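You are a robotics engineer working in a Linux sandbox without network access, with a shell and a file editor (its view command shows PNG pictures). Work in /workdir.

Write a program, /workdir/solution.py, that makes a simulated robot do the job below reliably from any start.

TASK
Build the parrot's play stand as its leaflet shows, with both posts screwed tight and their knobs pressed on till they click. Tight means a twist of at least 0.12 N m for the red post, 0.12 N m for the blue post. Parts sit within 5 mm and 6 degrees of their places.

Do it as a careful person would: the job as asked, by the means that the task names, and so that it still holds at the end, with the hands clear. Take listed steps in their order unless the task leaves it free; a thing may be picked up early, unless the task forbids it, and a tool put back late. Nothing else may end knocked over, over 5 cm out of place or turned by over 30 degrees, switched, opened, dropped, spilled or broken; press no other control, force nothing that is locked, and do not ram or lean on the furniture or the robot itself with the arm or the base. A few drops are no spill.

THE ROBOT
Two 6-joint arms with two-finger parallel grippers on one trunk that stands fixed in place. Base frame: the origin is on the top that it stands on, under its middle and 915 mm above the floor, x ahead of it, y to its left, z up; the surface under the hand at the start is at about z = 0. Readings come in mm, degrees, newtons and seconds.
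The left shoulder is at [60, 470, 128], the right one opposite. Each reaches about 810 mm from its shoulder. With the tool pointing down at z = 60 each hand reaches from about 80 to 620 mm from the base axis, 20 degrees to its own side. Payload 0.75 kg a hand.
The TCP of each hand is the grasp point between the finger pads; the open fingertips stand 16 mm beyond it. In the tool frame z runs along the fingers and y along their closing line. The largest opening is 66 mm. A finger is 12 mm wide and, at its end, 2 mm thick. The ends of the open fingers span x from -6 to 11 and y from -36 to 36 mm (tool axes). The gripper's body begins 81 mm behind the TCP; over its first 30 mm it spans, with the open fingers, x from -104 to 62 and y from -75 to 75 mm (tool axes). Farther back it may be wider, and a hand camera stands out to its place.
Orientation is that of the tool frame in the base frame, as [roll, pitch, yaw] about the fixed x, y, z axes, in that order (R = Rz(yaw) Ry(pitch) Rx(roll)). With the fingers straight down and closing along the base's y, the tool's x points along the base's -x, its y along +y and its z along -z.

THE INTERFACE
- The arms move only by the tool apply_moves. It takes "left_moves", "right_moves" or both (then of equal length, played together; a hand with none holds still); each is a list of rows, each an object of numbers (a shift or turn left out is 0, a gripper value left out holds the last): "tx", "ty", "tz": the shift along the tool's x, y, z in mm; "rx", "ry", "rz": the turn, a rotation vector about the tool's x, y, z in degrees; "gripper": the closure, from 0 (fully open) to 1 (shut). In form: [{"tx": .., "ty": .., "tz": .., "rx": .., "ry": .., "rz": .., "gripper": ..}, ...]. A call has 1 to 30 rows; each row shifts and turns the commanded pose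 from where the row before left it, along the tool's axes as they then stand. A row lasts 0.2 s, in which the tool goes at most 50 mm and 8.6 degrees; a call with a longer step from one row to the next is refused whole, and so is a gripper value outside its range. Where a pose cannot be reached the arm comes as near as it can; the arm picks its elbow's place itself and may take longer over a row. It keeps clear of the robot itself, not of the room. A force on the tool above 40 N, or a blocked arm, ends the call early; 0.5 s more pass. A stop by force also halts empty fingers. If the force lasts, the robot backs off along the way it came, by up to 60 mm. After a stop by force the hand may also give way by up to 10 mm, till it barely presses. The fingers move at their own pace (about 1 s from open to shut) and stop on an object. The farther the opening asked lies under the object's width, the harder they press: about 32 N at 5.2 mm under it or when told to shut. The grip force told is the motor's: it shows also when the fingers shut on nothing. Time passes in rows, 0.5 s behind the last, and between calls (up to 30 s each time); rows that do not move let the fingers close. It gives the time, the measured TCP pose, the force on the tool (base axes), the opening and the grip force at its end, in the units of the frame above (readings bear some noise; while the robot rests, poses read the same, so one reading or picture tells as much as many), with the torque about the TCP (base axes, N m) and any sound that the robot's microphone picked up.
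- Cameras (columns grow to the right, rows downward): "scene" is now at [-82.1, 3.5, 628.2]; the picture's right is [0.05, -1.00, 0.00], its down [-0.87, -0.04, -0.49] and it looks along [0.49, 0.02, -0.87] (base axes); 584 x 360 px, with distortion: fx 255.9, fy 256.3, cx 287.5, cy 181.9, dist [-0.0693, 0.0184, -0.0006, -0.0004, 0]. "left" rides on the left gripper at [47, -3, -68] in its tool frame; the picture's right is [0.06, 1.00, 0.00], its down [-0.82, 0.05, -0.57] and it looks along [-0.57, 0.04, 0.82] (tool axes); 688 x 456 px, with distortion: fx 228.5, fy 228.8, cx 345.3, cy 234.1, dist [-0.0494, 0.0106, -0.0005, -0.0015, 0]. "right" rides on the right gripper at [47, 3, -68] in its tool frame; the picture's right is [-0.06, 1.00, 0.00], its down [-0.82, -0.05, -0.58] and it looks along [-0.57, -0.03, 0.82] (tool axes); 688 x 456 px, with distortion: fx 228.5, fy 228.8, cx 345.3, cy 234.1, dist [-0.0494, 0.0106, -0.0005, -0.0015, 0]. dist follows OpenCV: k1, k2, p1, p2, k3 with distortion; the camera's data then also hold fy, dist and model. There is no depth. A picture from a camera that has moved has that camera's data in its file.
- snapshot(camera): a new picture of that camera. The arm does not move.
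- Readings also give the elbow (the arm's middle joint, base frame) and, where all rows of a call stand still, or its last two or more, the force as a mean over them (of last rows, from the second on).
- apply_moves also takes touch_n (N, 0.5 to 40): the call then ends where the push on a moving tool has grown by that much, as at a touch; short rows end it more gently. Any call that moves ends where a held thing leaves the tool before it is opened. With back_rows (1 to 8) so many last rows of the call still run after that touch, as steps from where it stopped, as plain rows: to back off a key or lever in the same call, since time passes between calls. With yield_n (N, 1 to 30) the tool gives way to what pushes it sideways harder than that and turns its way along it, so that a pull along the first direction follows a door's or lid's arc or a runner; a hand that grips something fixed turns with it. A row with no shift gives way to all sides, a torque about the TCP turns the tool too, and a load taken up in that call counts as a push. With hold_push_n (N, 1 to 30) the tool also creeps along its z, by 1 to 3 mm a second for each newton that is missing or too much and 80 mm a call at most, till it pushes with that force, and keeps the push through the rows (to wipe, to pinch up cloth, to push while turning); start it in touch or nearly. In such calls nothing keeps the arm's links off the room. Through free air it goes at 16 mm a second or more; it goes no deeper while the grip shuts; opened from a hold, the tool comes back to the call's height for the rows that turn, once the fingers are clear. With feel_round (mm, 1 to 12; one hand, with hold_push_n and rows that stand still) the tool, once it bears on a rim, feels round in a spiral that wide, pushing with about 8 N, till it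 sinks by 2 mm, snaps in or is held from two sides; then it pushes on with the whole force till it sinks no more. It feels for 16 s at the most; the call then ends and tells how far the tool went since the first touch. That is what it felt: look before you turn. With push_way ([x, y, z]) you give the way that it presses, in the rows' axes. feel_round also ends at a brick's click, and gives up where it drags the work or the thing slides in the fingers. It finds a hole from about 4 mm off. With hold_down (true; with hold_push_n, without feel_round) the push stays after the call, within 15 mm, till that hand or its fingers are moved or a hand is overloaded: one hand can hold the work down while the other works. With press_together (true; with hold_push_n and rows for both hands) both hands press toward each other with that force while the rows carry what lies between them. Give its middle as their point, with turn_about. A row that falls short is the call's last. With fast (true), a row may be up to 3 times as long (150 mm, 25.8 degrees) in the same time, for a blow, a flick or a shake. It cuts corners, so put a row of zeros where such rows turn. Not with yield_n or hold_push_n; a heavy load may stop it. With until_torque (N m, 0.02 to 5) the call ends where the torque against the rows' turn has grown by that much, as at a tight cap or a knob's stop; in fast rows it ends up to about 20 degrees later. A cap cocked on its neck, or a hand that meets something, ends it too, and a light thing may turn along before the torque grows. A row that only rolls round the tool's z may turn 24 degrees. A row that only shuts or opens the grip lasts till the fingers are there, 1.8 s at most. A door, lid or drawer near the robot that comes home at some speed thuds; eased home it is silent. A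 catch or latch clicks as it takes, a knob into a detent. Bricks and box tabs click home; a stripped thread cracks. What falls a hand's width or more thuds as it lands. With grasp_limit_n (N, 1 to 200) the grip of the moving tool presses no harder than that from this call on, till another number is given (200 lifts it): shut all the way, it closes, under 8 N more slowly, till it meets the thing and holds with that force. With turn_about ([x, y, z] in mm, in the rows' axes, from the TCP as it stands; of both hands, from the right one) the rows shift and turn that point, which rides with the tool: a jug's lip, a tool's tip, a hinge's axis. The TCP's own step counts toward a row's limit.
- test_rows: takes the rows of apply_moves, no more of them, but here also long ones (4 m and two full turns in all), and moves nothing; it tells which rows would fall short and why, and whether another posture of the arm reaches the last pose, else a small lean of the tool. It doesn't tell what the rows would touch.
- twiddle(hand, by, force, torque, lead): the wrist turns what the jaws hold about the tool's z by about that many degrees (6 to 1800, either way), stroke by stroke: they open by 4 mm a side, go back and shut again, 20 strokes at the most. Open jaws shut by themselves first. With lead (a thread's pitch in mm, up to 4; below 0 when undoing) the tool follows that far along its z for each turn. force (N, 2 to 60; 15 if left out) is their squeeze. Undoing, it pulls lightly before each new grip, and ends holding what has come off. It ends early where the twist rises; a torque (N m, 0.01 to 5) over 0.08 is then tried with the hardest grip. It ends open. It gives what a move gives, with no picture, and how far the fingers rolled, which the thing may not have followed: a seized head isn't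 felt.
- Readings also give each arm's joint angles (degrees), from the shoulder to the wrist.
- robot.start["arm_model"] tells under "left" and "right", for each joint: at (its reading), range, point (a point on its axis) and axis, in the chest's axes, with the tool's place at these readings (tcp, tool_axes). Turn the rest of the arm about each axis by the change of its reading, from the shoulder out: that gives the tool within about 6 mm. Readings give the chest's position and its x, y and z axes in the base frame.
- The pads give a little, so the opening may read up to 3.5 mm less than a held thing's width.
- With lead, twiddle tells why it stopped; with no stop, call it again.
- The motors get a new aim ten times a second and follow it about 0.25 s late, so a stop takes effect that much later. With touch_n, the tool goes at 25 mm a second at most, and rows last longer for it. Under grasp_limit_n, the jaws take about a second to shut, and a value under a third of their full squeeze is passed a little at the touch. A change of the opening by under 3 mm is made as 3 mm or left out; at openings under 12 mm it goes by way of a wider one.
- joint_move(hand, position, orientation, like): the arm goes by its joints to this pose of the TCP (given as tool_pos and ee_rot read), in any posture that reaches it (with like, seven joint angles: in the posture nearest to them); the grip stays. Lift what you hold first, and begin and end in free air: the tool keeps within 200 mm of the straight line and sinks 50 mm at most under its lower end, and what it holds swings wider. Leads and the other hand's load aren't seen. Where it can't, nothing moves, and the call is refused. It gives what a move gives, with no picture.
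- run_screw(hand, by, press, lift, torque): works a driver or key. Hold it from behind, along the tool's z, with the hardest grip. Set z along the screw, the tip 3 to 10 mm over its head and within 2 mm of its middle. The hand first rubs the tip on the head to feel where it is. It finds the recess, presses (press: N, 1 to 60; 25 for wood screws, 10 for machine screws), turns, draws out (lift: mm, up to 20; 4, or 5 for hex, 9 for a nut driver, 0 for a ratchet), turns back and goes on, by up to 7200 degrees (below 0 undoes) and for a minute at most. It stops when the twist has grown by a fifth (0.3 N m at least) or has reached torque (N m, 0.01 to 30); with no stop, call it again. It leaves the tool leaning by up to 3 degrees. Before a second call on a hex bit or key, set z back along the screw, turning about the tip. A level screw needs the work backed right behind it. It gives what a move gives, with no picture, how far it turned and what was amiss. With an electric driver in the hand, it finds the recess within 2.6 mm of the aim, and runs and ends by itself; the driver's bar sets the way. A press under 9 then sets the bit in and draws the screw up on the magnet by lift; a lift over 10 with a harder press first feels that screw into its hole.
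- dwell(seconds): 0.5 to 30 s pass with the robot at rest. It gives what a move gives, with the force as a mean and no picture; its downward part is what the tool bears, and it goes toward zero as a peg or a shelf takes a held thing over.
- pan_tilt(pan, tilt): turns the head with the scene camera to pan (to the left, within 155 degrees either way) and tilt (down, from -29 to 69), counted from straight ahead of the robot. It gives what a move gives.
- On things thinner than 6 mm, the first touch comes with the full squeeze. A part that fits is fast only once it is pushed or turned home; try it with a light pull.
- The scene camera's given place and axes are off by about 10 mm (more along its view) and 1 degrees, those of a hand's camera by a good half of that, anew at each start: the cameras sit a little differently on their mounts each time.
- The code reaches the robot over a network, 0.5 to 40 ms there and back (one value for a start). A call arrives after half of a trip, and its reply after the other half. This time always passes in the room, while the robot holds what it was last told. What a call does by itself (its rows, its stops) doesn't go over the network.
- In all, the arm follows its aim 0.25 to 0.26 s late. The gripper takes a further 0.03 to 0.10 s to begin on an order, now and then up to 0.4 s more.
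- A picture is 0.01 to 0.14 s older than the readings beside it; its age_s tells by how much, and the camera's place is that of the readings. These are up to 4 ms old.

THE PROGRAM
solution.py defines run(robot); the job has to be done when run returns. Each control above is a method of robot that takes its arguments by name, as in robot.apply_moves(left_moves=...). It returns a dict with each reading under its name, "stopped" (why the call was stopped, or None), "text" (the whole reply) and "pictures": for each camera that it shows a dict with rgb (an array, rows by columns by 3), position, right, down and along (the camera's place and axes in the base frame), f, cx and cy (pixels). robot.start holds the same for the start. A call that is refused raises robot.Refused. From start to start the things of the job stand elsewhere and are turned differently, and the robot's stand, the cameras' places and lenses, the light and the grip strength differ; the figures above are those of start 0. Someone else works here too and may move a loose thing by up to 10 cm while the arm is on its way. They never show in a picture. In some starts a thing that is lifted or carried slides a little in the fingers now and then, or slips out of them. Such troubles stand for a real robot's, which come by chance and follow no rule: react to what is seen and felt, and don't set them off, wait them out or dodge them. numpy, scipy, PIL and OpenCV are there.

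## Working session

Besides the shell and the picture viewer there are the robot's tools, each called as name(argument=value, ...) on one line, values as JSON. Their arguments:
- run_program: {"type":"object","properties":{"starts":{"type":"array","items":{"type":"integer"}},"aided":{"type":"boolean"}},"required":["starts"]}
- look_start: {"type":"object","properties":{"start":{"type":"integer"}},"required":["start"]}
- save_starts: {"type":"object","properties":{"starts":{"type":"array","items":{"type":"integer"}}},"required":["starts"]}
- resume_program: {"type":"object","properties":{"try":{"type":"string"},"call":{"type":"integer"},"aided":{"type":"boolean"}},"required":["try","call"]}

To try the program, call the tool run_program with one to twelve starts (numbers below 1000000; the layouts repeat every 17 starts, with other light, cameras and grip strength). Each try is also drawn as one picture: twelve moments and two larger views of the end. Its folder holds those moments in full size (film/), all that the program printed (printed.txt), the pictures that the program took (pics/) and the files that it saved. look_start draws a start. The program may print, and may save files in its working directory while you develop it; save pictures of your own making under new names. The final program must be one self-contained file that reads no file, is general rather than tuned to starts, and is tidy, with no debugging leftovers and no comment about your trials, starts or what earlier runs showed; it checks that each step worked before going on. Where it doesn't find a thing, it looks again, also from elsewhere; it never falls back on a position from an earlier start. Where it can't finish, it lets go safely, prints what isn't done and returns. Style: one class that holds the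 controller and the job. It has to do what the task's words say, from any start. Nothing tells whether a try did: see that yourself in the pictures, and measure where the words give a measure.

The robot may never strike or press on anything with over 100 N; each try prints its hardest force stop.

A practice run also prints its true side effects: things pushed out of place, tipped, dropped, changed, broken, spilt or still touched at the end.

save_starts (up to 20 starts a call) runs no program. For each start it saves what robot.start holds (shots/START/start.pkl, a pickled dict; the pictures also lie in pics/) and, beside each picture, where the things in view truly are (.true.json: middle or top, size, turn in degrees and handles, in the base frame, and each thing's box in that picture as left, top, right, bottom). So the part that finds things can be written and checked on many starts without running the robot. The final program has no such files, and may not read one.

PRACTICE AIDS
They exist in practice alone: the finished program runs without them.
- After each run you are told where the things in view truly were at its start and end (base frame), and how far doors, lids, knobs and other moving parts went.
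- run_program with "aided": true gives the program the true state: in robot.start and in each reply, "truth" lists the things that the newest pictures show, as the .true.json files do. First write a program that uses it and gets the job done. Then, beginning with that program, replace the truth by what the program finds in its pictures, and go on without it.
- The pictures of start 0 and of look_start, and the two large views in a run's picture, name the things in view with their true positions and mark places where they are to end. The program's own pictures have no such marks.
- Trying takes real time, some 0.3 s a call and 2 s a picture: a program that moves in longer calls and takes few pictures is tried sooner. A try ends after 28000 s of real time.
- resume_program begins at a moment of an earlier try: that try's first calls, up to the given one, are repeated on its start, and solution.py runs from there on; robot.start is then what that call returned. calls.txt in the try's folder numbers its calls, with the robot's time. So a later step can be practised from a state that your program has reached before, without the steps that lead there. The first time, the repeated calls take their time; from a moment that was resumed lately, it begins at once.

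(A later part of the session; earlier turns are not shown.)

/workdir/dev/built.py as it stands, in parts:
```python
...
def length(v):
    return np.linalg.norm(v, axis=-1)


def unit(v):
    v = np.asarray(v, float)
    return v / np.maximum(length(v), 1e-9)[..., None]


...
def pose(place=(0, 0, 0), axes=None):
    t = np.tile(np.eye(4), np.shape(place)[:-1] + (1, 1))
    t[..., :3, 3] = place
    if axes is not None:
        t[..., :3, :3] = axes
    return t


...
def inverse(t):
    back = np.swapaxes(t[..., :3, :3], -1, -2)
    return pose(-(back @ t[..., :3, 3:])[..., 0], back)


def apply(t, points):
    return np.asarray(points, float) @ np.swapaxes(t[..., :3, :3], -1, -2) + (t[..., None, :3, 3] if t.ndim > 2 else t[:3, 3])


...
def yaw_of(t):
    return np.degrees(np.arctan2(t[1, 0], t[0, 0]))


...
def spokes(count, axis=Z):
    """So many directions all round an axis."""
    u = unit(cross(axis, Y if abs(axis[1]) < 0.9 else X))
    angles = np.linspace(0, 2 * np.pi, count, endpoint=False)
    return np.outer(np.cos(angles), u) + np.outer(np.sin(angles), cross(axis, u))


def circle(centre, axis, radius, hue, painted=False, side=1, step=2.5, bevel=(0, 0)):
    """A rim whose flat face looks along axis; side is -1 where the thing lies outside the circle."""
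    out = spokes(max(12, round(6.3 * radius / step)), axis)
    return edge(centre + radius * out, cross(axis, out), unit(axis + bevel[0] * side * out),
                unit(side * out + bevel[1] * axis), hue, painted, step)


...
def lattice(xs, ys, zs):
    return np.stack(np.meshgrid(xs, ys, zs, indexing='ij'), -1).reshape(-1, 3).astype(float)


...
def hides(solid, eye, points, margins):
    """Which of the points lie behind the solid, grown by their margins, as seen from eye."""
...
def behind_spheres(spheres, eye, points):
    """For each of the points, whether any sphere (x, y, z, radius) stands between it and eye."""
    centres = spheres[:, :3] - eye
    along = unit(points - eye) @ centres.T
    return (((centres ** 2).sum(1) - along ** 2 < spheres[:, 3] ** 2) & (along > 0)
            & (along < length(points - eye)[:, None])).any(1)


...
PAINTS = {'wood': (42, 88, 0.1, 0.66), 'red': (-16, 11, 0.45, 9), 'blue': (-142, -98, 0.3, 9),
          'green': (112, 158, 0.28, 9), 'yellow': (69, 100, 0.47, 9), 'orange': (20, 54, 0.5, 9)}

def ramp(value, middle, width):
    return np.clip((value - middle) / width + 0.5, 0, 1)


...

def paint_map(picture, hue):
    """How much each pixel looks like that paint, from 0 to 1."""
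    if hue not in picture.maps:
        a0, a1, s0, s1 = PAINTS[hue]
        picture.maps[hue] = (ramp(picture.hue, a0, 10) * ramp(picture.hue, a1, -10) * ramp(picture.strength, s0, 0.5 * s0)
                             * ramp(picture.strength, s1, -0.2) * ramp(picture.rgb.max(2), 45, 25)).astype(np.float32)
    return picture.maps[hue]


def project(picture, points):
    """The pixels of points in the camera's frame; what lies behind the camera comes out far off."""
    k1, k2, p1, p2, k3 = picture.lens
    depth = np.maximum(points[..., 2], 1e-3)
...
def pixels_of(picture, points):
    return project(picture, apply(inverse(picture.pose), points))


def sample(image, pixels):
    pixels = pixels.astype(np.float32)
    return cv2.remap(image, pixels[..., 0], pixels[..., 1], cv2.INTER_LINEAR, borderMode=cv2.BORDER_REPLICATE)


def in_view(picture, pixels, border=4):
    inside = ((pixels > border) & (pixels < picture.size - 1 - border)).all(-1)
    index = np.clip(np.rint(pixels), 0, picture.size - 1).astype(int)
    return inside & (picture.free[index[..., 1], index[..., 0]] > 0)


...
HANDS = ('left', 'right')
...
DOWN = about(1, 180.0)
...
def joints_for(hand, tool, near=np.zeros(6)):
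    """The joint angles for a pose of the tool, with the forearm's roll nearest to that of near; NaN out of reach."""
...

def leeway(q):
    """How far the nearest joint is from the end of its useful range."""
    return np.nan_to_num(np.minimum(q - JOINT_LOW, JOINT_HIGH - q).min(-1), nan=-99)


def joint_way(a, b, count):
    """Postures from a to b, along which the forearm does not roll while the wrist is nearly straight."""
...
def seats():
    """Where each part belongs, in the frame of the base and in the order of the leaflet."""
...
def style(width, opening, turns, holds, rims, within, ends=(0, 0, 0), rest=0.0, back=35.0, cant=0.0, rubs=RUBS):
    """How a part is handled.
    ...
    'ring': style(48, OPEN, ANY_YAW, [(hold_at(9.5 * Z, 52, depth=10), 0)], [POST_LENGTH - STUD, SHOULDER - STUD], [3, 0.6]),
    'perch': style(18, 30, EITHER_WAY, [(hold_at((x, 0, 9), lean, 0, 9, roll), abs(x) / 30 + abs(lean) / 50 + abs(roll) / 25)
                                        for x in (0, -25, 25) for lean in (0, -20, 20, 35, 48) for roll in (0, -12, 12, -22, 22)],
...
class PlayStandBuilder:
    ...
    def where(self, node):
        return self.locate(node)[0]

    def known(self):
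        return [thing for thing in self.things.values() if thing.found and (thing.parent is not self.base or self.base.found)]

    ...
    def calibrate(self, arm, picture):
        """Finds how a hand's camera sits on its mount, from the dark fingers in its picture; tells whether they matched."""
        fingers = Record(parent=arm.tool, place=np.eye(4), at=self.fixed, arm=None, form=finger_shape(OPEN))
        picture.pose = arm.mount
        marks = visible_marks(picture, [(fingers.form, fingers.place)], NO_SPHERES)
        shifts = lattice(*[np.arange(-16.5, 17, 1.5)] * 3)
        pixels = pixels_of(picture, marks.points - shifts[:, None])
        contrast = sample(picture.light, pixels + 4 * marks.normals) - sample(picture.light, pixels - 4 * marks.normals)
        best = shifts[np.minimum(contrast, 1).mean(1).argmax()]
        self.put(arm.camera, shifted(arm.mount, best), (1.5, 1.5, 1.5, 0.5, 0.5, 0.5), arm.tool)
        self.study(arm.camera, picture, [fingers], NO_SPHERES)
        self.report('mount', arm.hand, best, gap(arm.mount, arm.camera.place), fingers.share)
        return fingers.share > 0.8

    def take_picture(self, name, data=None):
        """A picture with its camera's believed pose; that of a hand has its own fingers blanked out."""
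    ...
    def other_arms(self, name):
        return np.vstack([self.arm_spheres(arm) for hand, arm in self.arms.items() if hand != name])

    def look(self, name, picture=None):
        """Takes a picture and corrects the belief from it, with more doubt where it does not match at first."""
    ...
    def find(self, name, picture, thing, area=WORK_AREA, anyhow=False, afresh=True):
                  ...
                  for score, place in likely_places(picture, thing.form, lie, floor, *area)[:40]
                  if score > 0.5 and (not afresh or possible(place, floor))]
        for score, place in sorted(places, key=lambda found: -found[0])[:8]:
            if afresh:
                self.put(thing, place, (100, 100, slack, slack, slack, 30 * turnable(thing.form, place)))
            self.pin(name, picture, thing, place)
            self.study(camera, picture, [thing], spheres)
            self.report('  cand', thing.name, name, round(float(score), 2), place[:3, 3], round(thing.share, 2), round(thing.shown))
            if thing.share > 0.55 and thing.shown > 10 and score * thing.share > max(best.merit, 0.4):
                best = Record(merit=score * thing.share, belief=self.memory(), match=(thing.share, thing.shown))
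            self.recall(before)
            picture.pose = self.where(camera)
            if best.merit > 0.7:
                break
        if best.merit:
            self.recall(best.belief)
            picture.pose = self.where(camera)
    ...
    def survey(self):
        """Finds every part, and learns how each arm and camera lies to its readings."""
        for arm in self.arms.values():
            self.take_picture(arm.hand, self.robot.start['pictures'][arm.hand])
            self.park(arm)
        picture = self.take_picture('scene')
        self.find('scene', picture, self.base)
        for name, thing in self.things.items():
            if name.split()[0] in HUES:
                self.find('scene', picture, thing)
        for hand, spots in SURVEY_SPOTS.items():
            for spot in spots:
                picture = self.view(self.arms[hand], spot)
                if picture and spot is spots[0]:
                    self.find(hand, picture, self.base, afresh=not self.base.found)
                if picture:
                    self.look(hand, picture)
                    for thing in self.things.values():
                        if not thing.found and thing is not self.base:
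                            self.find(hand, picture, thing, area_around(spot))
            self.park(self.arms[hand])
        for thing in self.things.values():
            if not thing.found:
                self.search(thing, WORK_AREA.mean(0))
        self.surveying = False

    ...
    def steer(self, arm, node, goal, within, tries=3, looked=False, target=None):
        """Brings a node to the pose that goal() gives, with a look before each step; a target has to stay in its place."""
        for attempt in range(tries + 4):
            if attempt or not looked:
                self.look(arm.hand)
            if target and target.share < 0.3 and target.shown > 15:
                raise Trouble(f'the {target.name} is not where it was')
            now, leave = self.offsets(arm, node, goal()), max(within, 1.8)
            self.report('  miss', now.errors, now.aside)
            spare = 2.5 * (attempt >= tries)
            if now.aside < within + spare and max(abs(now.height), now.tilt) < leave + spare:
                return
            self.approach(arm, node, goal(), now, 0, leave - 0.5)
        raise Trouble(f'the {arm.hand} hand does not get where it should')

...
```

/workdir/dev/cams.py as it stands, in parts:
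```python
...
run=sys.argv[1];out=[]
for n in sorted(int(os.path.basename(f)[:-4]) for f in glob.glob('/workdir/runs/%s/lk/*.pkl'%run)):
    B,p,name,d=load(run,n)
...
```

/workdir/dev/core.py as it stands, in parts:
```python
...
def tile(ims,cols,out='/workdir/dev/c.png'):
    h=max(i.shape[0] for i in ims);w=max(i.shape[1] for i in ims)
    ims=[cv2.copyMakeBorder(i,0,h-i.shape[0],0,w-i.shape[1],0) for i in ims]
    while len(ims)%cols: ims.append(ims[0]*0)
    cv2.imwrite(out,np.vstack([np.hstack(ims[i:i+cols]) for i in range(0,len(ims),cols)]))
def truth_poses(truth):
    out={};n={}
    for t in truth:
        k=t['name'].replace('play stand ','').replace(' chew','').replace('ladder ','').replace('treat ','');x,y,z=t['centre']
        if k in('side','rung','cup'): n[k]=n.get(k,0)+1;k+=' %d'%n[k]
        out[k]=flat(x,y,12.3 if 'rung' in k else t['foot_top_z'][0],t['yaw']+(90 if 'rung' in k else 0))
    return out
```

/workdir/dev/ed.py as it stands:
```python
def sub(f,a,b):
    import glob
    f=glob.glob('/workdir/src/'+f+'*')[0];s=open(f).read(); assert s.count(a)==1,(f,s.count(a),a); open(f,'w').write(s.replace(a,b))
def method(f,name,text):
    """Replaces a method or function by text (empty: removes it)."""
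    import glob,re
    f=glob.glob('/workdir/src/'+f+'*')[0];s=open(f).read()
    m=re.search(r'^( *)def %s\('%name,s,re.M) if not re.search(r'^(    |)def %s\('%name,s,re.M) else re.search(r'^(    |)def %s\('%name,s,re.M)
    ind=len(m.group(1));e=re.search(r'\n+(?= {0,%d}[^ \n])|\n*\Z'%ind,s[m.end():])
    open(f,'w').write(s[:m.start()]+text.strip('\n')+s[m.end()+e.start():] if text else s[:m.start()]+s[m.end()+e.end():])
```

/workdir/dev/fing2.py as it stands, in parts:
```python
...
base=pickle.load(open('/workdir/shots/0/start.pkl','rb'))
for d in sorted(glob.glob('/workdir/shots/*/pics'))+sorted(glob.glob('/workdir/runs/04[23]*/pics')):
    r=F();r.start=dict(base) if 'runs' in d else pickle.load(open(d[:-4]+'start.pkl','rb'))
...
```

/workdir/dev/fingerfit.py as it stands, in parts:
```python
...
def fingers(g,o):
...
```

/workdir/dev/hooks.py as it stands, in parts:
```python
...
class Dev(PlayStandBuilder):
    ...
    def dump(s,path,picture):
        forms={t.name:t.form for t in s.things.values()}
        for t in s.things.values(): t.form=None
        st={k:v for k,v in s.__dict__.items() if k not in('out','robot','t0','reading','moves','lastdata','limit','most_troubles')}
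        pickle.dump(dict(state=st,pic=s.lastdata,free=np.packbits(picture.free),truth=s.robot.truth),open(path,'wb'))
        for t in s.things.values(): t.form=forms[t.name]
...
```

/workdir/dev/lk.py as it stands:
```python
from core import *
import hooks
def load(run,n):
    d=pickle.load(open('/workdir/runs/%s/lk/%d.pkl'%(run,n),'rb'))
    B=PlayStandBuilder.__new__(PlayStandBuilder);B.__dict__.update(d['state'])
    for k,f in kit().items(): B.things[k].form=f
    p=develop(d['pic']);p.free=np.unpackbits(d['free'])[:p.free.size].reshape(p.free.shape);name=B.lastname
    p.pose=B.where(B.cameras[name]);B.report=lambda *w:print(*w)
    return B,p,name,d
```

View /workdir/dev/c.png

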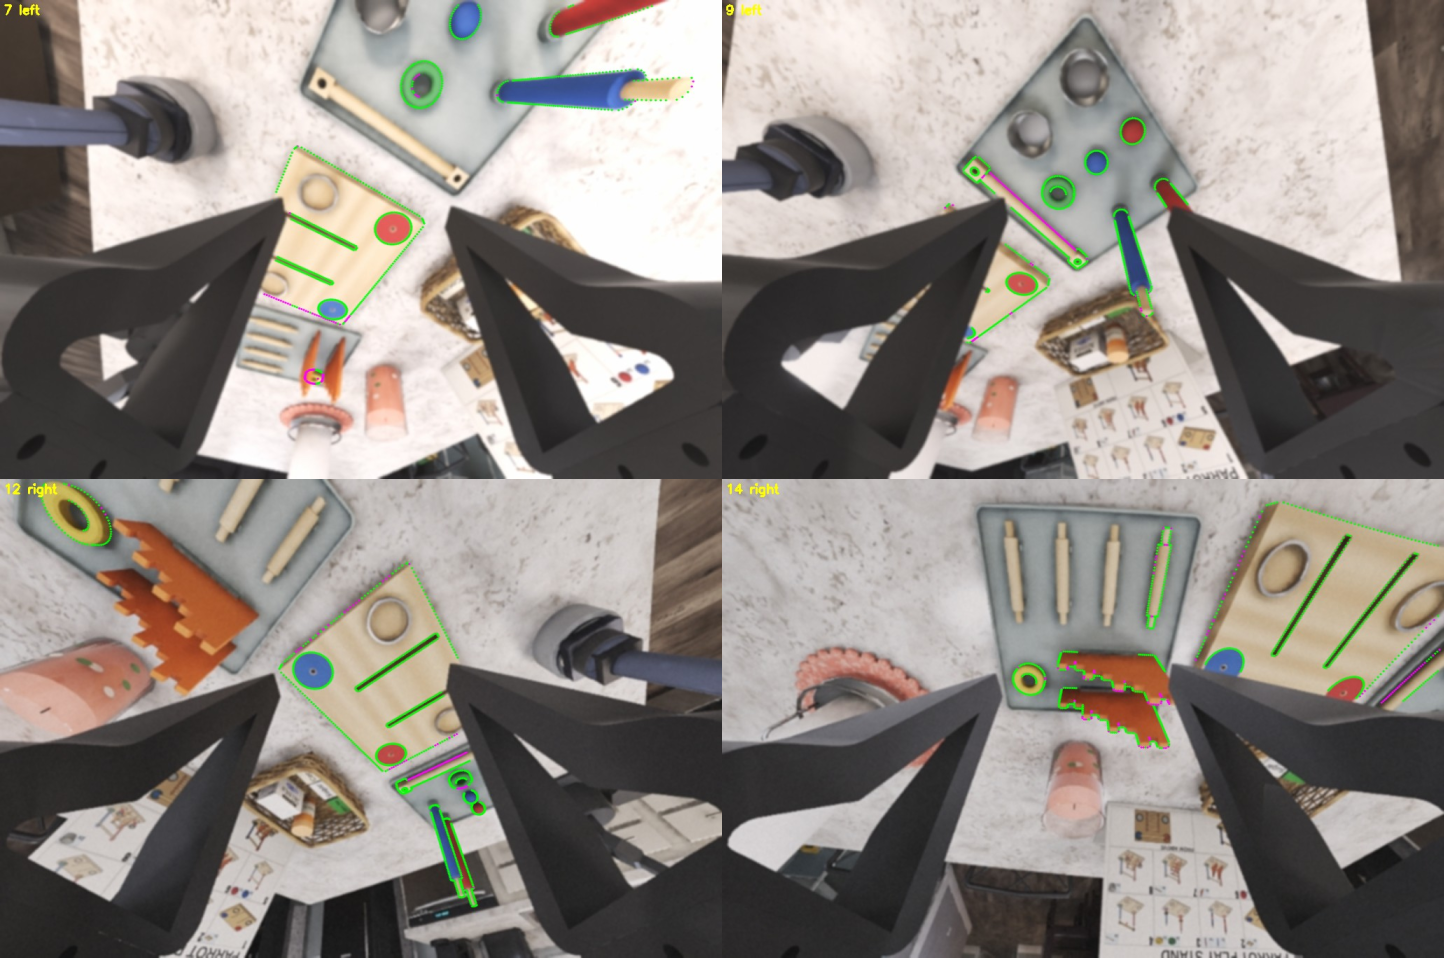

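```bash
cd /workdir && grep -n "side" runs/043_start19/out.txt | head -30 | cut -c1-140; ls runs/043_start19/lk | sort -n | head -30 | tr '\n' ' '; cd dev; cat > /tmp/t2.py <<'E'
import sys;sys.path.insert(0,'/workdir/dev')
from lk import *
ims=[]
for n in (12,14):
    B,p,name,d=load('043_start19',n)
    im=np.clip(p.rgb,0,255).astype(np.uint8)[:,:,::-1]
    m=(np.dstack([paint_map(p,'wood'),paint_map(p,'yellow'),paint_map(p,'orange')])*255).astype(np.uint8)
    ims+=[im,m]
tile(ims,2)
E
python3 /tmp/t2.py
```

```text
16:  12    23   cand side 1 right 0.56 [ 416. -320.    5.] 0.05 112
17:  12    23   cand side 1 right 0.56 [ 418. -356.    5.] 0.05 151
18:  12    23   cand side 1 right 0.55 [ 388. -324.    5.] 0.08 120
19:  12    23   cand side 2 right 0.56 [ 416. -320.    5.] 0.05 112
20:  12    23   cand side 2 right 0.56 [ 418. -356.    5.] 0.05 151
21:  12    23   cand side 2 right 0.55 [ 388. -324.    5.] 0.08 120
24:  14    26   cand side 1 right 0.71 [ 350. -384.    5.] 0.64 107
25:  14    26   cand side 1 right 0.62 [ 412. -378.    5.] 0.63 120
26:  14    26   cand side 1 right 0.6 [ 356. -350.    5.] 0.31 79
27:  14    26   cand side 1 right 0.6 [ 412. -356.    5.] 0.16 120
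28:  14    26   cand side 1 right 0.55 [ 434. -302.    5.] 0.08 93
29:  14    26   cand side 1 right 0.54 [ 386. -328.    5.] 0.08 97
30:  14    26   cand side 1 right 0.54 [ 390. -370.    5.] 0.05 116
31:  14    26   cand side 1 right 0.52 [ 388. -350.    5.] 0.05 108
32:  14    26   cand side 2 right 0.62 [ 412. -378.    5.] 0.64 115
33:  14    26   cand side 2 right 0.6 [ 412. -356.    5.] 0.18 114
34:  14    26   cand side 2 right 0.55 [ 434. -302.    5.] 0.08 82
41:  22    46   cand side 2 scene 0.62 [ 442.  -338.     2.5] 0.44 46
42:  22    46   cand side 2 scene 0.61 [ 410.  -374.     2.5] 0.79 57
50:  41    91   cand side 2 right 0.58 [ 414.  -354.     2.5] 0.17 112
51:  41    91   cand side 2 right 0.57 [ 412.  -374.     2.5] 0.66 119
52:  41    91   cand side 2 right 0.55 [ 346. -370.   26.] 0.33 117
57:  53   122   cand side 2 right 0.56 [ 358.  -342.     2.5] 0.07 85
7.pkl 9.pkl 12.pkl 14.pkl 17.pkl 20.pkl 22.pkl 24.pkl 27.pkl 30.pkl 33.pkl 35.pkl 38.pkl 41.pkl 44.pkl 47.pkl 50.pkl 53.pkl 56.pkl 
```

View /workdir/dev/c.png

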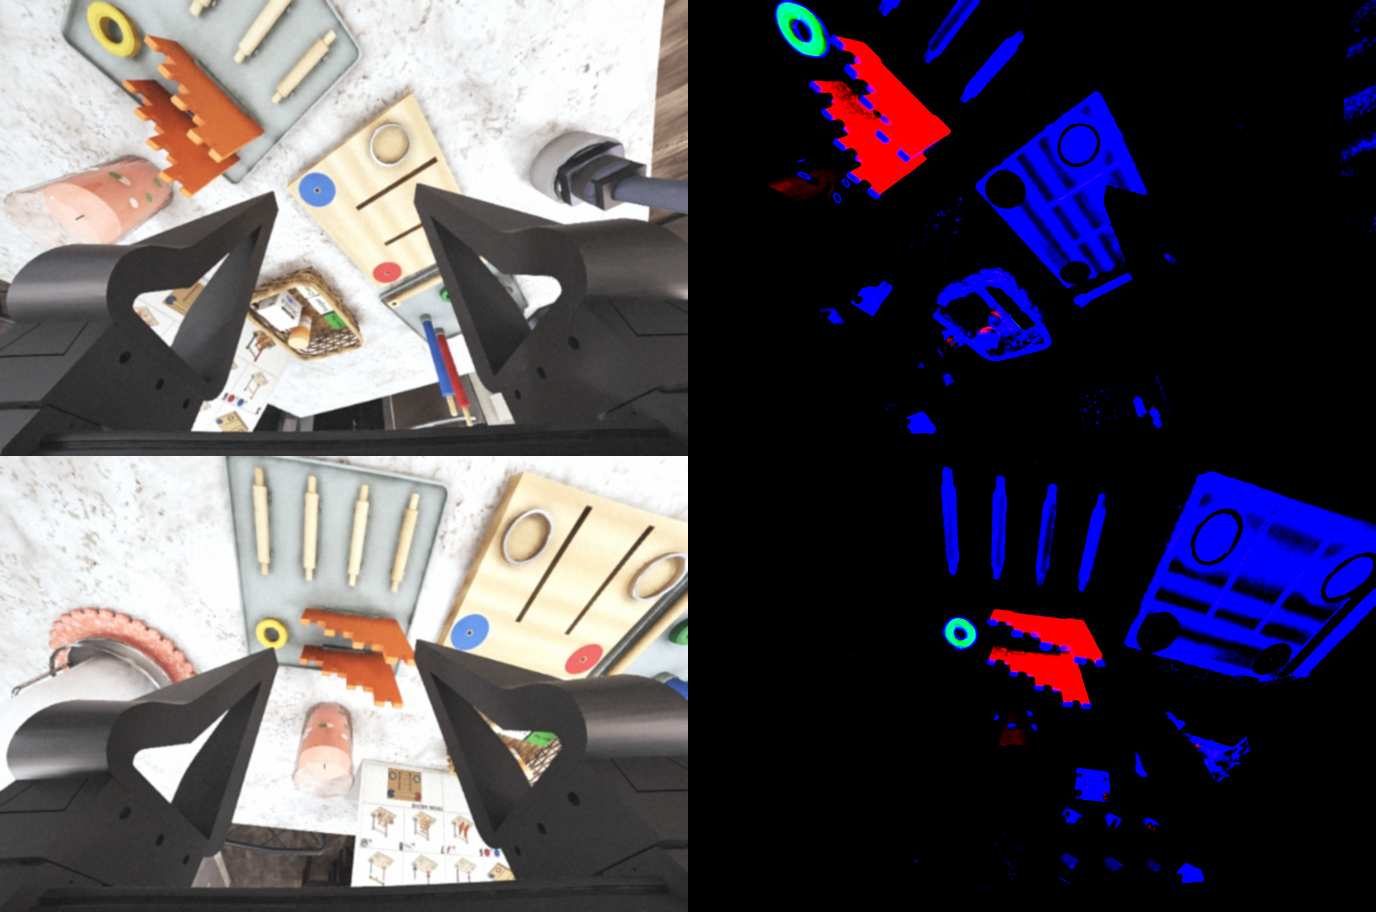

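```bash
cd /workdir/dev; ls ../runs | tr '\n' ' '; cat > /tmp/t3.py <<'E'
import sys;sys.path.insert(0,'/workdir/dev')
from lk import *
import glob
S={}
pts={'side':{'top':np.array([(0,m+s,t) for m,t in STAIRS for s in(-11,11)],float),'face':np.array([(x,m,t*f) for m,t in STAIRS for f in(0.3,0.6) for x in(-4,4)],float)},
 'base':{'wood':np.vstack([lattice((-125,-65,-20,20,65,125),(-98,-5,25),[26]),lattice((-100,-50,0,50,100),(-110,110),[13]),lattice((-140,140),(-50,0,50),[13])])},
 'rung':{'wood':lattice((-30,-10,10,30),[0],[7.5])},'perch':{'wood':lattice((-70,-30,30,70),[0],[18])},'ring':{'top':18*spokes(8)+16*Z},
 'post':{'f':np.vstack([11*spokes(6)+h*Z for h in(60,120)])},'knob':{'f':np.vstack([15.7*unit(spokes(6)+Z)+11.9*Z])}}
for run in sorted(glob.glob('/workdir/runs/04[23]*')):
    run=run.split('/')[-1]
    ns=sorted(int(f.split('/')[-1][:-4]) for f in glob.glob('/workdir/runs/%s/lk/*.pkl'%run))
    for n in ns[4:8]+ns[8::9]:
        try: B,p,name,d=load(run,n)
        except Exception as e: print(run,n,e);continue
        eye=p.pose[:3,3];sp=B.other_arms(name)
        raw=np.asarray(d['pic']['rgb'],np.float32)
        a=np.log(p.rgb+10);a0=a[0,0,0]-a[0,0,1]-p.strength[0,0]*np.cos(np.radians(p.hue[0,0]));b0=a[0,0,1]-a[0,0,2]-p.strength[0,0]*np.sin(np.radians(p.hue[0,0]))
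        K=B.known();W=[B.where(t) for t in K]
        for t,P in zip(K,W):
            for k,q in pts.get(t.kind,{}).items():
                if t.kind=='rung' and t.parent: continue
                w=apply(P,q);px=pixels_of(p,w);ok=in_view(p,px)&((w-eye)@p.pose[:3,2]>20)&~behind_spheres(sp,eye,w)&(length(w-eye)<(420 if k=='top' else 600))
                if k=='top': ok&=unit(eye-w)@P[:3,2]>0.5
                for u,Q in zip(K,W):
                    bk=inverse(Q)
                    for so in u.form.solids:
                        if ok.any(): ok&=~hides(so,apply(bk,eye),apply(bk,w),np.full(len(w),-0.7 if u is t else 4.))
                if ok.any():
                    key=(t.name.split()[0] if t.kind in('ring','post','knob') else 'wood' if k=='wood' else 'side'+k)
                    for c in sample(p.rgb,px[ok][None])[0]: S.setdefault(key,[]).append([*c,a0,b0,int(run.split('start')[1]),['left','right','scene'].index(name)])
pickle.dump({k:np.array(v) for k,v in S.items()},open('/tmp/S.pkl','wb'));print({k:len(v) for k,v in S.items()})
E
time python3 /tmp/t3.py; python3 -c "import matplotlib; print(matplotlib.__version__)"
```

```text
002_start1 003_start1 004_start1 005_start2 005_start3 005_start4 005_start7 006_start2 007_start2 008_start2 009_start2 010_start1 011_start1 012_start1 013_start1 014_start1 015_start1 016_start1 017_start1 018_start1 019_start1 020_start1 021_start1 022_start1 023_start1 024_start1 025_start1 026_start1 027_start1 028_start1 029_start1 030_start1 031_start1 032_start1 033_start1 034_start1 035_start1 036_start0 036_start12 036_start2 036_start4 039_start2 039_start4 040_start4 041_start4 042_start17 042_start29 042_start3 042_start5 042_start6 042_start7 043_start18 043_start19 043_start20 043_start21 043_start23 043_start25 043_start26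 043_start27 043_start28 043_start6 {'wood': 5650, 'red': 2152, 'blue': 2000, 'sideface': 1973, 'yellow': 596, 'green': 511, 'sidetop': 837}
real	0m48.317s
user	0m45.677s
sys	0m1.164s
Traceback (most recent call last):
  File "<string>", line 1, in <module>
    import matplotlib; print(matplotlib.__version__)
    ^^^^^^^^^^^^^^^^^
ModuleNotFoundError: No module named 'matplotlib'
```

```bash
cd /workdir/dev; cat > /tmp/t4.py <<'E'
import pickle,numpy as np,cv2
S=pickle.load(open('/tmp/S.pkl','rb'))
col={'wood':(120,180,220),'red':(0,0,255),'blue':(255,80,0),'sideface':(0,100,200),'sidetop':(255,0,255),'yellow':(0,255,255),'green':(0,200,0)}
def panel(fx,fy,xr,yr,title):
    im=np.zeros((480,740,3),np.uint8)
    for k,v in S.items():
        a=np.log(v[:,0]+10)-np.log(v[:,1]+10)-v[:,3];b=np.log(v[:,1]+10)-np.log(v[:,2]+10)-v[:,4]
        D=dict(a=a,b=b,hue=np.degrees(np.arctan2(b,a)),s=np.hypot(a,b),mx=v[:,:3].max(1),G=v[:,1],B=v[:,2],R=v[:,0])
        x=(D[fx]-xr[0])/(xr[1]-xr[0])*740;y=480-(D[fy]-yr[0])/(yr[1]-yr[0])*480
        for i,j in zip(x,y): cv2.circle(im,(int(i),int(j)),1,col[k],-1)
    for t in np.linspace(*xr,11): cv2.putText(im,'%.3g'%t,(int((t-xr[0])/(xr[1]-xr[0])*740),475),0,0.4,(255,255,255))
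    for t in np.linspace(*yr,11): cv2.putText(im,'%.3g'%t,(0,int(480-(t-yr[0])/(yr[1]-yr[0])*480)),0,0.4,(255,255,255))
    cv2.putText(im,fx+' vs '+fy,(300,20),0,0.6,(255,255,255))
    return im
ims=[panel('hue','s',(-30,170),(0,2),''),panel('mx','hue',(10,260),(-20,130),''),panel('mx','s',(10,260),(0,2),''),panel('a','b',(-0.4,1.6),(-0.2,1.8),'')]
cv2.imwrite('c.png',np.vstack([np.hstack(ims[:2]),np.hstack(ims[2:])]))
E
python3 /tmp/t4.py
```

```text
(no output)
```

View /workdir/dev/c.png

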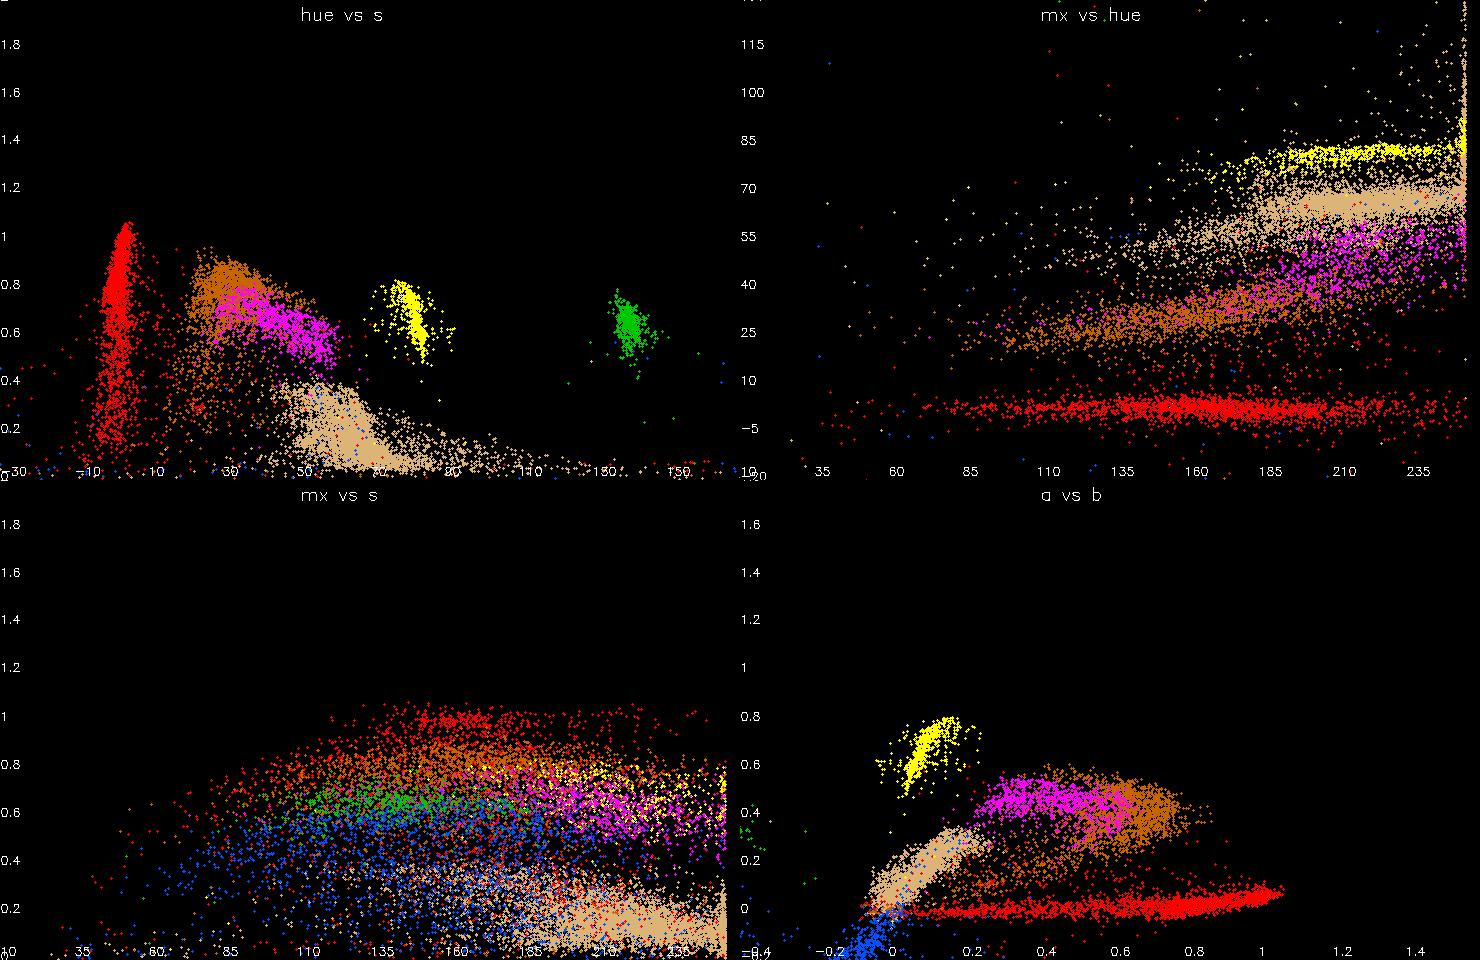

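```bash
cd /workdir/dev; cat > evalpaint.py <<'E'
import sys;sys.path.insert(0,'/workdir/dev')
from lk import *
import glob,built
old=built.paint_map
def mk(dh,ds,P):
    def paint_map(picture,hue):
        if hue not in picture.maps:
            a0,a1,s0,s1=P[hue];top=picture.rgb.max(2);glare=ramp(top,220,60);st=picture.strength/(1-ds*glare)
            picture.maps[hue]=(ramp(picture.hue,a0,10)*ramp(picture.hue-dh*glare,a1,-10)*ramp(st,s0,0.5*s0)*ramp(st,s1,-0.2)*ramp(top,45,25)).astype(np.float32)
        return picture.maps[hue]
    return paint_map
P2=dict(PAINTS,orange=(15,54,0.5,9))
V={'old':old,'a':mk(16,0.25,P2),'b':mk(22,0.3,dict(P2,orange=(15,52,0.48,9)))}
R={v:{} for v in V}
for run in sorted(glob.glob('/workdir/runs/04[23]*')):
    run=run.split('/')[-1]
    ns=sorted(int(f.split('/')[-1][:-4]) for f in glob.glob('/workdir/runs/%s/lk/*.pkl'%run))
    for n in ns[4:5]+ns[8::25]:
        for v,f in V.items():
            built.paint_map=f
            B,p,name,d=load(run,n);B.look(name,p)
            for t in B.known():
                if t.shown>20: R[v].setdefault((t.kind,run if run[-2:] in('19','18') else ''),[]).append(t.share)
for k in sorted(R['old']): print(k,len(R['old'][k]),*['%s %.3f/%.2f'%(v,np.mean(R[v][k]),np.percentile(R[v][k],15)) for v in V])
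E
time python3 evalpaint.py
```

```text
('base', '') 164 old 0.856/0.76 a 0.871/0.80 b 0.873/0.80
('base', '043_start18') 6 old 0.814/0.70 a 0.832/0.73 b 0.838/0.73
('base', '043_start19') 2 old 0.948/0.94 a 0.953/0.95 b 0.954/0.95
('cup', '') 114 old 0.829/0.70 a 0.829/0.71 b 0.827/0.71
('cup', '043_start18') 3 old 0.785/0.74 a 0.792/0.76 b 0.794/0.76
('cup', '043_start19') 2 old 0.925/0.88 a 0.927/0.89 b 0.927/0.89
('knob', '') 65 old 0.890/0.77 a 0.892/0.78 b 0.895/0.79
('knob', '043_start18') 3 old 0.817/0.72 a 0.827/0.74 b 0.817/0.72
('perch', '') 111 old 0.783/0.63 a 0.800/0.64 b 0.803/0.66
('perch', '043_start18') 5 old 0.784/0.71 a 0.787/0.71 b 0.788/0.71
('perch', '043_start19') 2 old 0.748/0.68 a 0.738/0.67 b 0.732/0.66
('post', '') 219 old 0.879/0.77 a 0.880/0.77 b 0.881/0.77
('post', '043_start18') 11 old 0.832/0.69 a 0.831/0.68 b 0.831/0.70
('post', '043_start19') 2 old 0.912/0.86 a 0.915/0.86 b 0.912/0.86
('ring', '') 181 old 0.821/0.63 a 0.827/0.64 b 0.827/0.65
('ring', '043_start18') 5 old 0.940/0.89 a 0.945/0.90 b 0.945/0.90
('ring', '043_start19') 2 old 0.956/0.93 a 0.948/0.92 b 0.948/0.92
('rung', '') 302 old 0.743/0.58 a 0.756/0.60 b 0.755/0.60
('rung', '043_start18') 10 old 0.660/0.54 a 0.662/0.54 b 0.660/0.54
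('rung', '043_start19') 4 old 0.629/0.57 a 0.646/0.59 b 0.635/0.59
('side', '') 222 old 0.772/0.65 a 0.818/0.72 b 0.826/0.75
('side', '043_start18') 8 old 0.680/0.64 a 0.729/0.71 b 0.743/0.69
('side', '043_start19') 1 old 0.645/0.65 a 0.672/0.67 b 0.696/0.70
real	2m3.417s
user	4m3.332s
sys	0m1.434s
```

```bash
cd /workdir/dev; cat > /tmp/e1.py <<'E'
import sys;sys.path.insert(0,'/workdir/dev')
from ed import *
sub('d',"'orange': (20, 54, 0.5, 9)}","'orange': (15, 52, 0.48, 9)}")
method('d','paint_map','''
def paint_map(picture, hue):
    """How much each pixel looks like that paint, from 0 to 1.  In a glare, paints look paler and yellower."""
    if hue not in picture.maps:
        a0, a1, s0, s1 = PAINTS[hue]
        brightness = picture.rgb.max(2)
        glare = ramp(brightness, 220, 60)
        strength = picture.strength / (1 - 0.3 * glare)
        picture.maps[hue] = (ramp(picture.hue, a0, 10) * ramp(picture.hue - 22 * glare, a1, -10) * ramp(strength, s0, 0.5 * s0)
                             * ramp(strength, s1, -0.2) * ramp(brightness, 45, 25)).astype(np.float32)
    return picture.maps[hue]
''')
sub('f',"max(best.merit, 0.4)","max(best.merit, 0.36)")
sub('f',"return fingers.share > 0.8","return fingers.share > 0.78")
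sub('h',"""            self.take_picture(arm.hand, self.robot.start['pictures'][arm.hand])
""","")
method('e','leeway','''
def leeway(q):
    """How far the nearest joint is from the end of its useful range; the wrist also keeps off the shoulder's axis."""
    out = UPPER_ARM * np.sin(np.radians(q[..., 1] + ELBOW_BEND)) + FOREARM * np.sin(np.radians(q[..., 1] + q[..., 2]))
    return np.nan_to_num(np.minimum(np.minimum(q - JOINT_LOW, JOINT_HIGH - q).min(-1), (out - 70) / 3), nan=-99)
''')
sub('e',"'perch': style(18, 30,","'perch': style(18, 26,")
sub('i',"for attempt in range(tries + 4):","for attempt in range(tries + 3):")
sub('i',"spare = 2.5 * (attempt >= tries)","spare = 2.0 * max(attempt - tries + 1, 0)")
E
python3 /tmp/e1.py; cd ..; for s in 21 20 6; do echo == $s; grep -E "twist|TRUTH|screw|TEXT|height|TROUBLE" runs/043_start$s/out.txt | head -32 | cut -c1-150; done
```

```text
== 21
 133   147 screw left 0.01 [-10.35  38.64 185.  ]
 145   165    TRUTH play stand base [ 232. -112.   18.] -3.0 0
 145   165    TRUTH red post [127. -35. 119.] -23.0 0
 145   170 twist 0.1 299.2 0.12 False 5.9
 154   179    TRUTH play stand base [ 225. -110.   18.] -2.0 0
 154   179    TRUTH red post [120. -34. 117.] 40.0 0
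 154   184 twist 0.1 299.0 0.11 False 4.93
 165   194    TRUTH play stand base [ 217. -108.   18.] -3.0 0
 165   194    TRUTH red post [113. -30. 116.] 110.0 0
 165   199 twist 0.1 299.6 0.13 False 3.21
 174   208    TRUTH play stand base [ 208. -112.   26.] -2.0 5
 174   208    TRUTH red post [103. -27. 117.] -73.0 5
 174   208    TEXT apply_moves stopped in row 14 (left hand): the held thing left the tool; the commanded pose is now the measured one
 174   214 twist 0.1 299.6 -0.03 True 1.4
 175   214    TRUTH play stand base [ 204. -109.   18.] -4.0 0
 184   221    TRUTH red post [100. -32. 115.] -76.0 0
 185   222    TEXT apply_moves stopped in row 7 (left hand): the held thing left the tool; the commanded pose is now the measured one
 185   226 twist 0.17 23.0 -0.04 True -0.13
 187   228 height [-0.03  0.17  0.06  0.28  0.24  0.  ]
 188   228    TRUTH play stand base [ 196. -124.   18.] 1.0 0
 188   228    TRUTH red post [ 86. -55. 115.] -71.0 0
 224   268 screw right 0.0 [-20.   -34.64 185.  ]
 234   288 twist 0.1 299.5 0.11 False 5.23
 239   299 twist 0.1 298.8 0.08 False 3.59
 244   305    TRUTH blue post [303. -50. 116.] 94.0 0
 244   309 twist 0.1 299.0 0.13 False 1.9
 253   318    TRUTH blue post [305. -55. 115.] -82.0 0
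 253   318    TEXT apply_moves stopped in row 19 (right hand): the torque grew by the amount asked; the commanded pose is now the measured one
 253   324 twist 0.1 183.7 -0.27 True -0.07
 258   327    TEXT apply_moves stopped in row 6 (right hand): the torque grew by the amount asked; the commanded pose is now the measured one
 258   330 twist 0.17 15.3 -0.22 True -0.77
 260   331 height [-0.03 -0.11 -0.94 -0.13  0.08 -0.  ]
== 20
  44    62 screw left 2.02 [-34.64  20.   185.  ]
  55    80    TRUTH red post [337.  22. 119.] 33.0 0
  55    85 twist 0.1 299.5 0.11 False 4.99
  60    96 twist 0.1 299.1 0.13 False 3.46
  67   108 twist 0.1 299.4 0.17 False 1.52
  74   116    TRUTH play stand base [266. -83.  18.] -88.0 0
  74   116    TRUTH red post [334.  27. 115.] -25.0 0
  74   116    TEXT apply_moves stopped in row 20 (left hand): the torque grew by the amount asked; the commanded pose is now the measured one
  74   122 twist 0.1 193.7 -0.3 True -0.18
  83   129    TEXT apply_moves stopped in row 3 (left hand): the torque grew by the amount asked; the commanded pose is now the measured one
  83   130 twist 0.17 3.7 -0.31 True -0.79
  85   131 height [ 0.04 -0.06 -0.79 -0.17  0.17 -0.  ]
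 119   172 screw right 0.0 [-28.28  28.28 185.  ]
 130   194 twist 0.1 299.3 0.11 False 5.02
 135   199    TRUTH blue post [ 340. -188.  118.] 2.0 0
 135   204 twist 0.1 299.2 0.09 False 3.49
 140   214 twist 0.1 299.3 0.11 False 1.74
 149   223    TEXT apply_moves stopped in row 18 (right hand): the torque grew by the amount asked; the commanded pose is now the measured one
 149   229 twist 0.1 170.9 -0.27 True -0.05
 154   233    TEXT apply_moves stopped in row 5 (right hand): the torque grew by the amount asked; the commanded pose is now the measured one
 154   235 twist 0.17 14.1 -0.28 True -0.74
 156   236 height [ 0.07 -0.03 -1.15 -0.15 -0.09  0.  ]
 347   446    TEXT apply_moves heard: snap
 411   525    TEXT apply_moves heard: snap
== 6
  47    65 screw left 3.31 [-38.64  10.35 185.  ]
  62    90 twist 0.1 299.4 0.13 False 5.04
  63    90    TRUTH red post [337.  20. 119.] 34.0 0
  69   101 twist 0.1 299.6 0.1 False 3.74
  78   114 twist 0.1 299.3 0.09 False 2.09
  85   121    TEXT apply_moves stopped in row 22 (left hand): the torque grew by the amount asked; the commanded pose is now the measured one
  85   129 twist 0.1 208.8 -0.23 True 0.73
  93   134    TRUTH red post [336.  22. 115.] -52.0 0
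  94   135    TEXT apply_moves stopped in row 7 (left hand): the torque grew by the amount asked; the commanded pose is now the measured one
  94   138 twist 0.17 20.9 -0.21 True -0.23
  96   139 height [-0.15 -0.01 -0.09 -0.13  0.01 -0.  ]
 163   209 screw right 0.0 [-28.28  28.28 185.  ]
 174   233 twist 0.1 298.9 0.12 False 5.14
 183   241    TRUTH blue post [ 338. -196.  118.] 16.0 0
 183   247 twist 0.1 299.3 0.14 False 3.69
 188   259 twist 0.1 299.2 0.12 False 2.29
 195   266    TEXT apply_moves stopped in row 20 (right hand): the torque grew by the amount asked; the commanded pose is now the measured one
 195   273 twist 0.1 185.9 -0.3 True 0.49
 200   276    TEXT apply_moves stopped in row 3 (right hand): the torque grew by the amount asked; the commanded pose is now the measured one
 200   277 twist 0.17 7.4 -0.25 True -0.41
 202   278 height [ 0.13 -0.2  -0.89 -0.25 -0.14 -0.  ]
 385   468    TEXT apply_moves heard: snap
 456   552    TEXT apply_moves heard: snap
```

```bash
cd /workdir/dev; cat > /tmp/t5.py <<'E'
import sys;sys.path.insert(0,'/workdir/dev')
from core import *
import glob
for s in range(17):
    T=json.load(open(glob.glob('/workdir/shots/%d/pics/*scene*.true.json'%s)[0]));T=T if isinstance(T,list) else T.get('things',T)
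    P=truth_poses(T)['base'];o=[]
    for n in('red post','blue post'):
        for h in(160,144):
            o.append(max(np.nan_to_num(joints_for(hand,P@seats()[n]@pose((h+6)*Z)@DOWN)[2]) for hand in HANDS))
    print(s,P[:2,3],round(yaw_of(P)),np.array(o).round())
E
python3 /tmp/t5.py
```

```text
0 [263. -74.] -173 [ 70.  73. 105. 108.]
1 [267. -90.] -90 [40. 45. 92. 94.]
2 [267. -90.] -90 [40. 45. 92. 94.]
3 [268. -88.] -90 [41. 45. 91. 94.]
4 [ 238. -112.] -3 [78. 80. 50. 54.]
5 [267. -90.] -90 [40. 45. 92. 94.]
6 [267. -90.] -90 [40. 45. 92. 94.]
7 [285. -91.] -91 [29. 36. 89. 92.]
8 [267. -90.] -90 [40. 45. 92. 94.]
9 [267. -90.] -90 [40. 45. 92. 94.]
10 [261. -89.] -89 [44. 48. 92. 94.]
11 [267. -91.] -89 [41. 45. 91. 94.]
12 [225. -79.] 7 [74. 77. 38. 43.]
13 [267. -90.] -90 [40. 45. 92. 94.]
14 [267. -90.] -90 [40. 45. 92. 94.]
15 [267. -90.] -90 [40. 45. 92. 94.]
16 [267. -90.] -90 [40. 45. 92. 94.]
```

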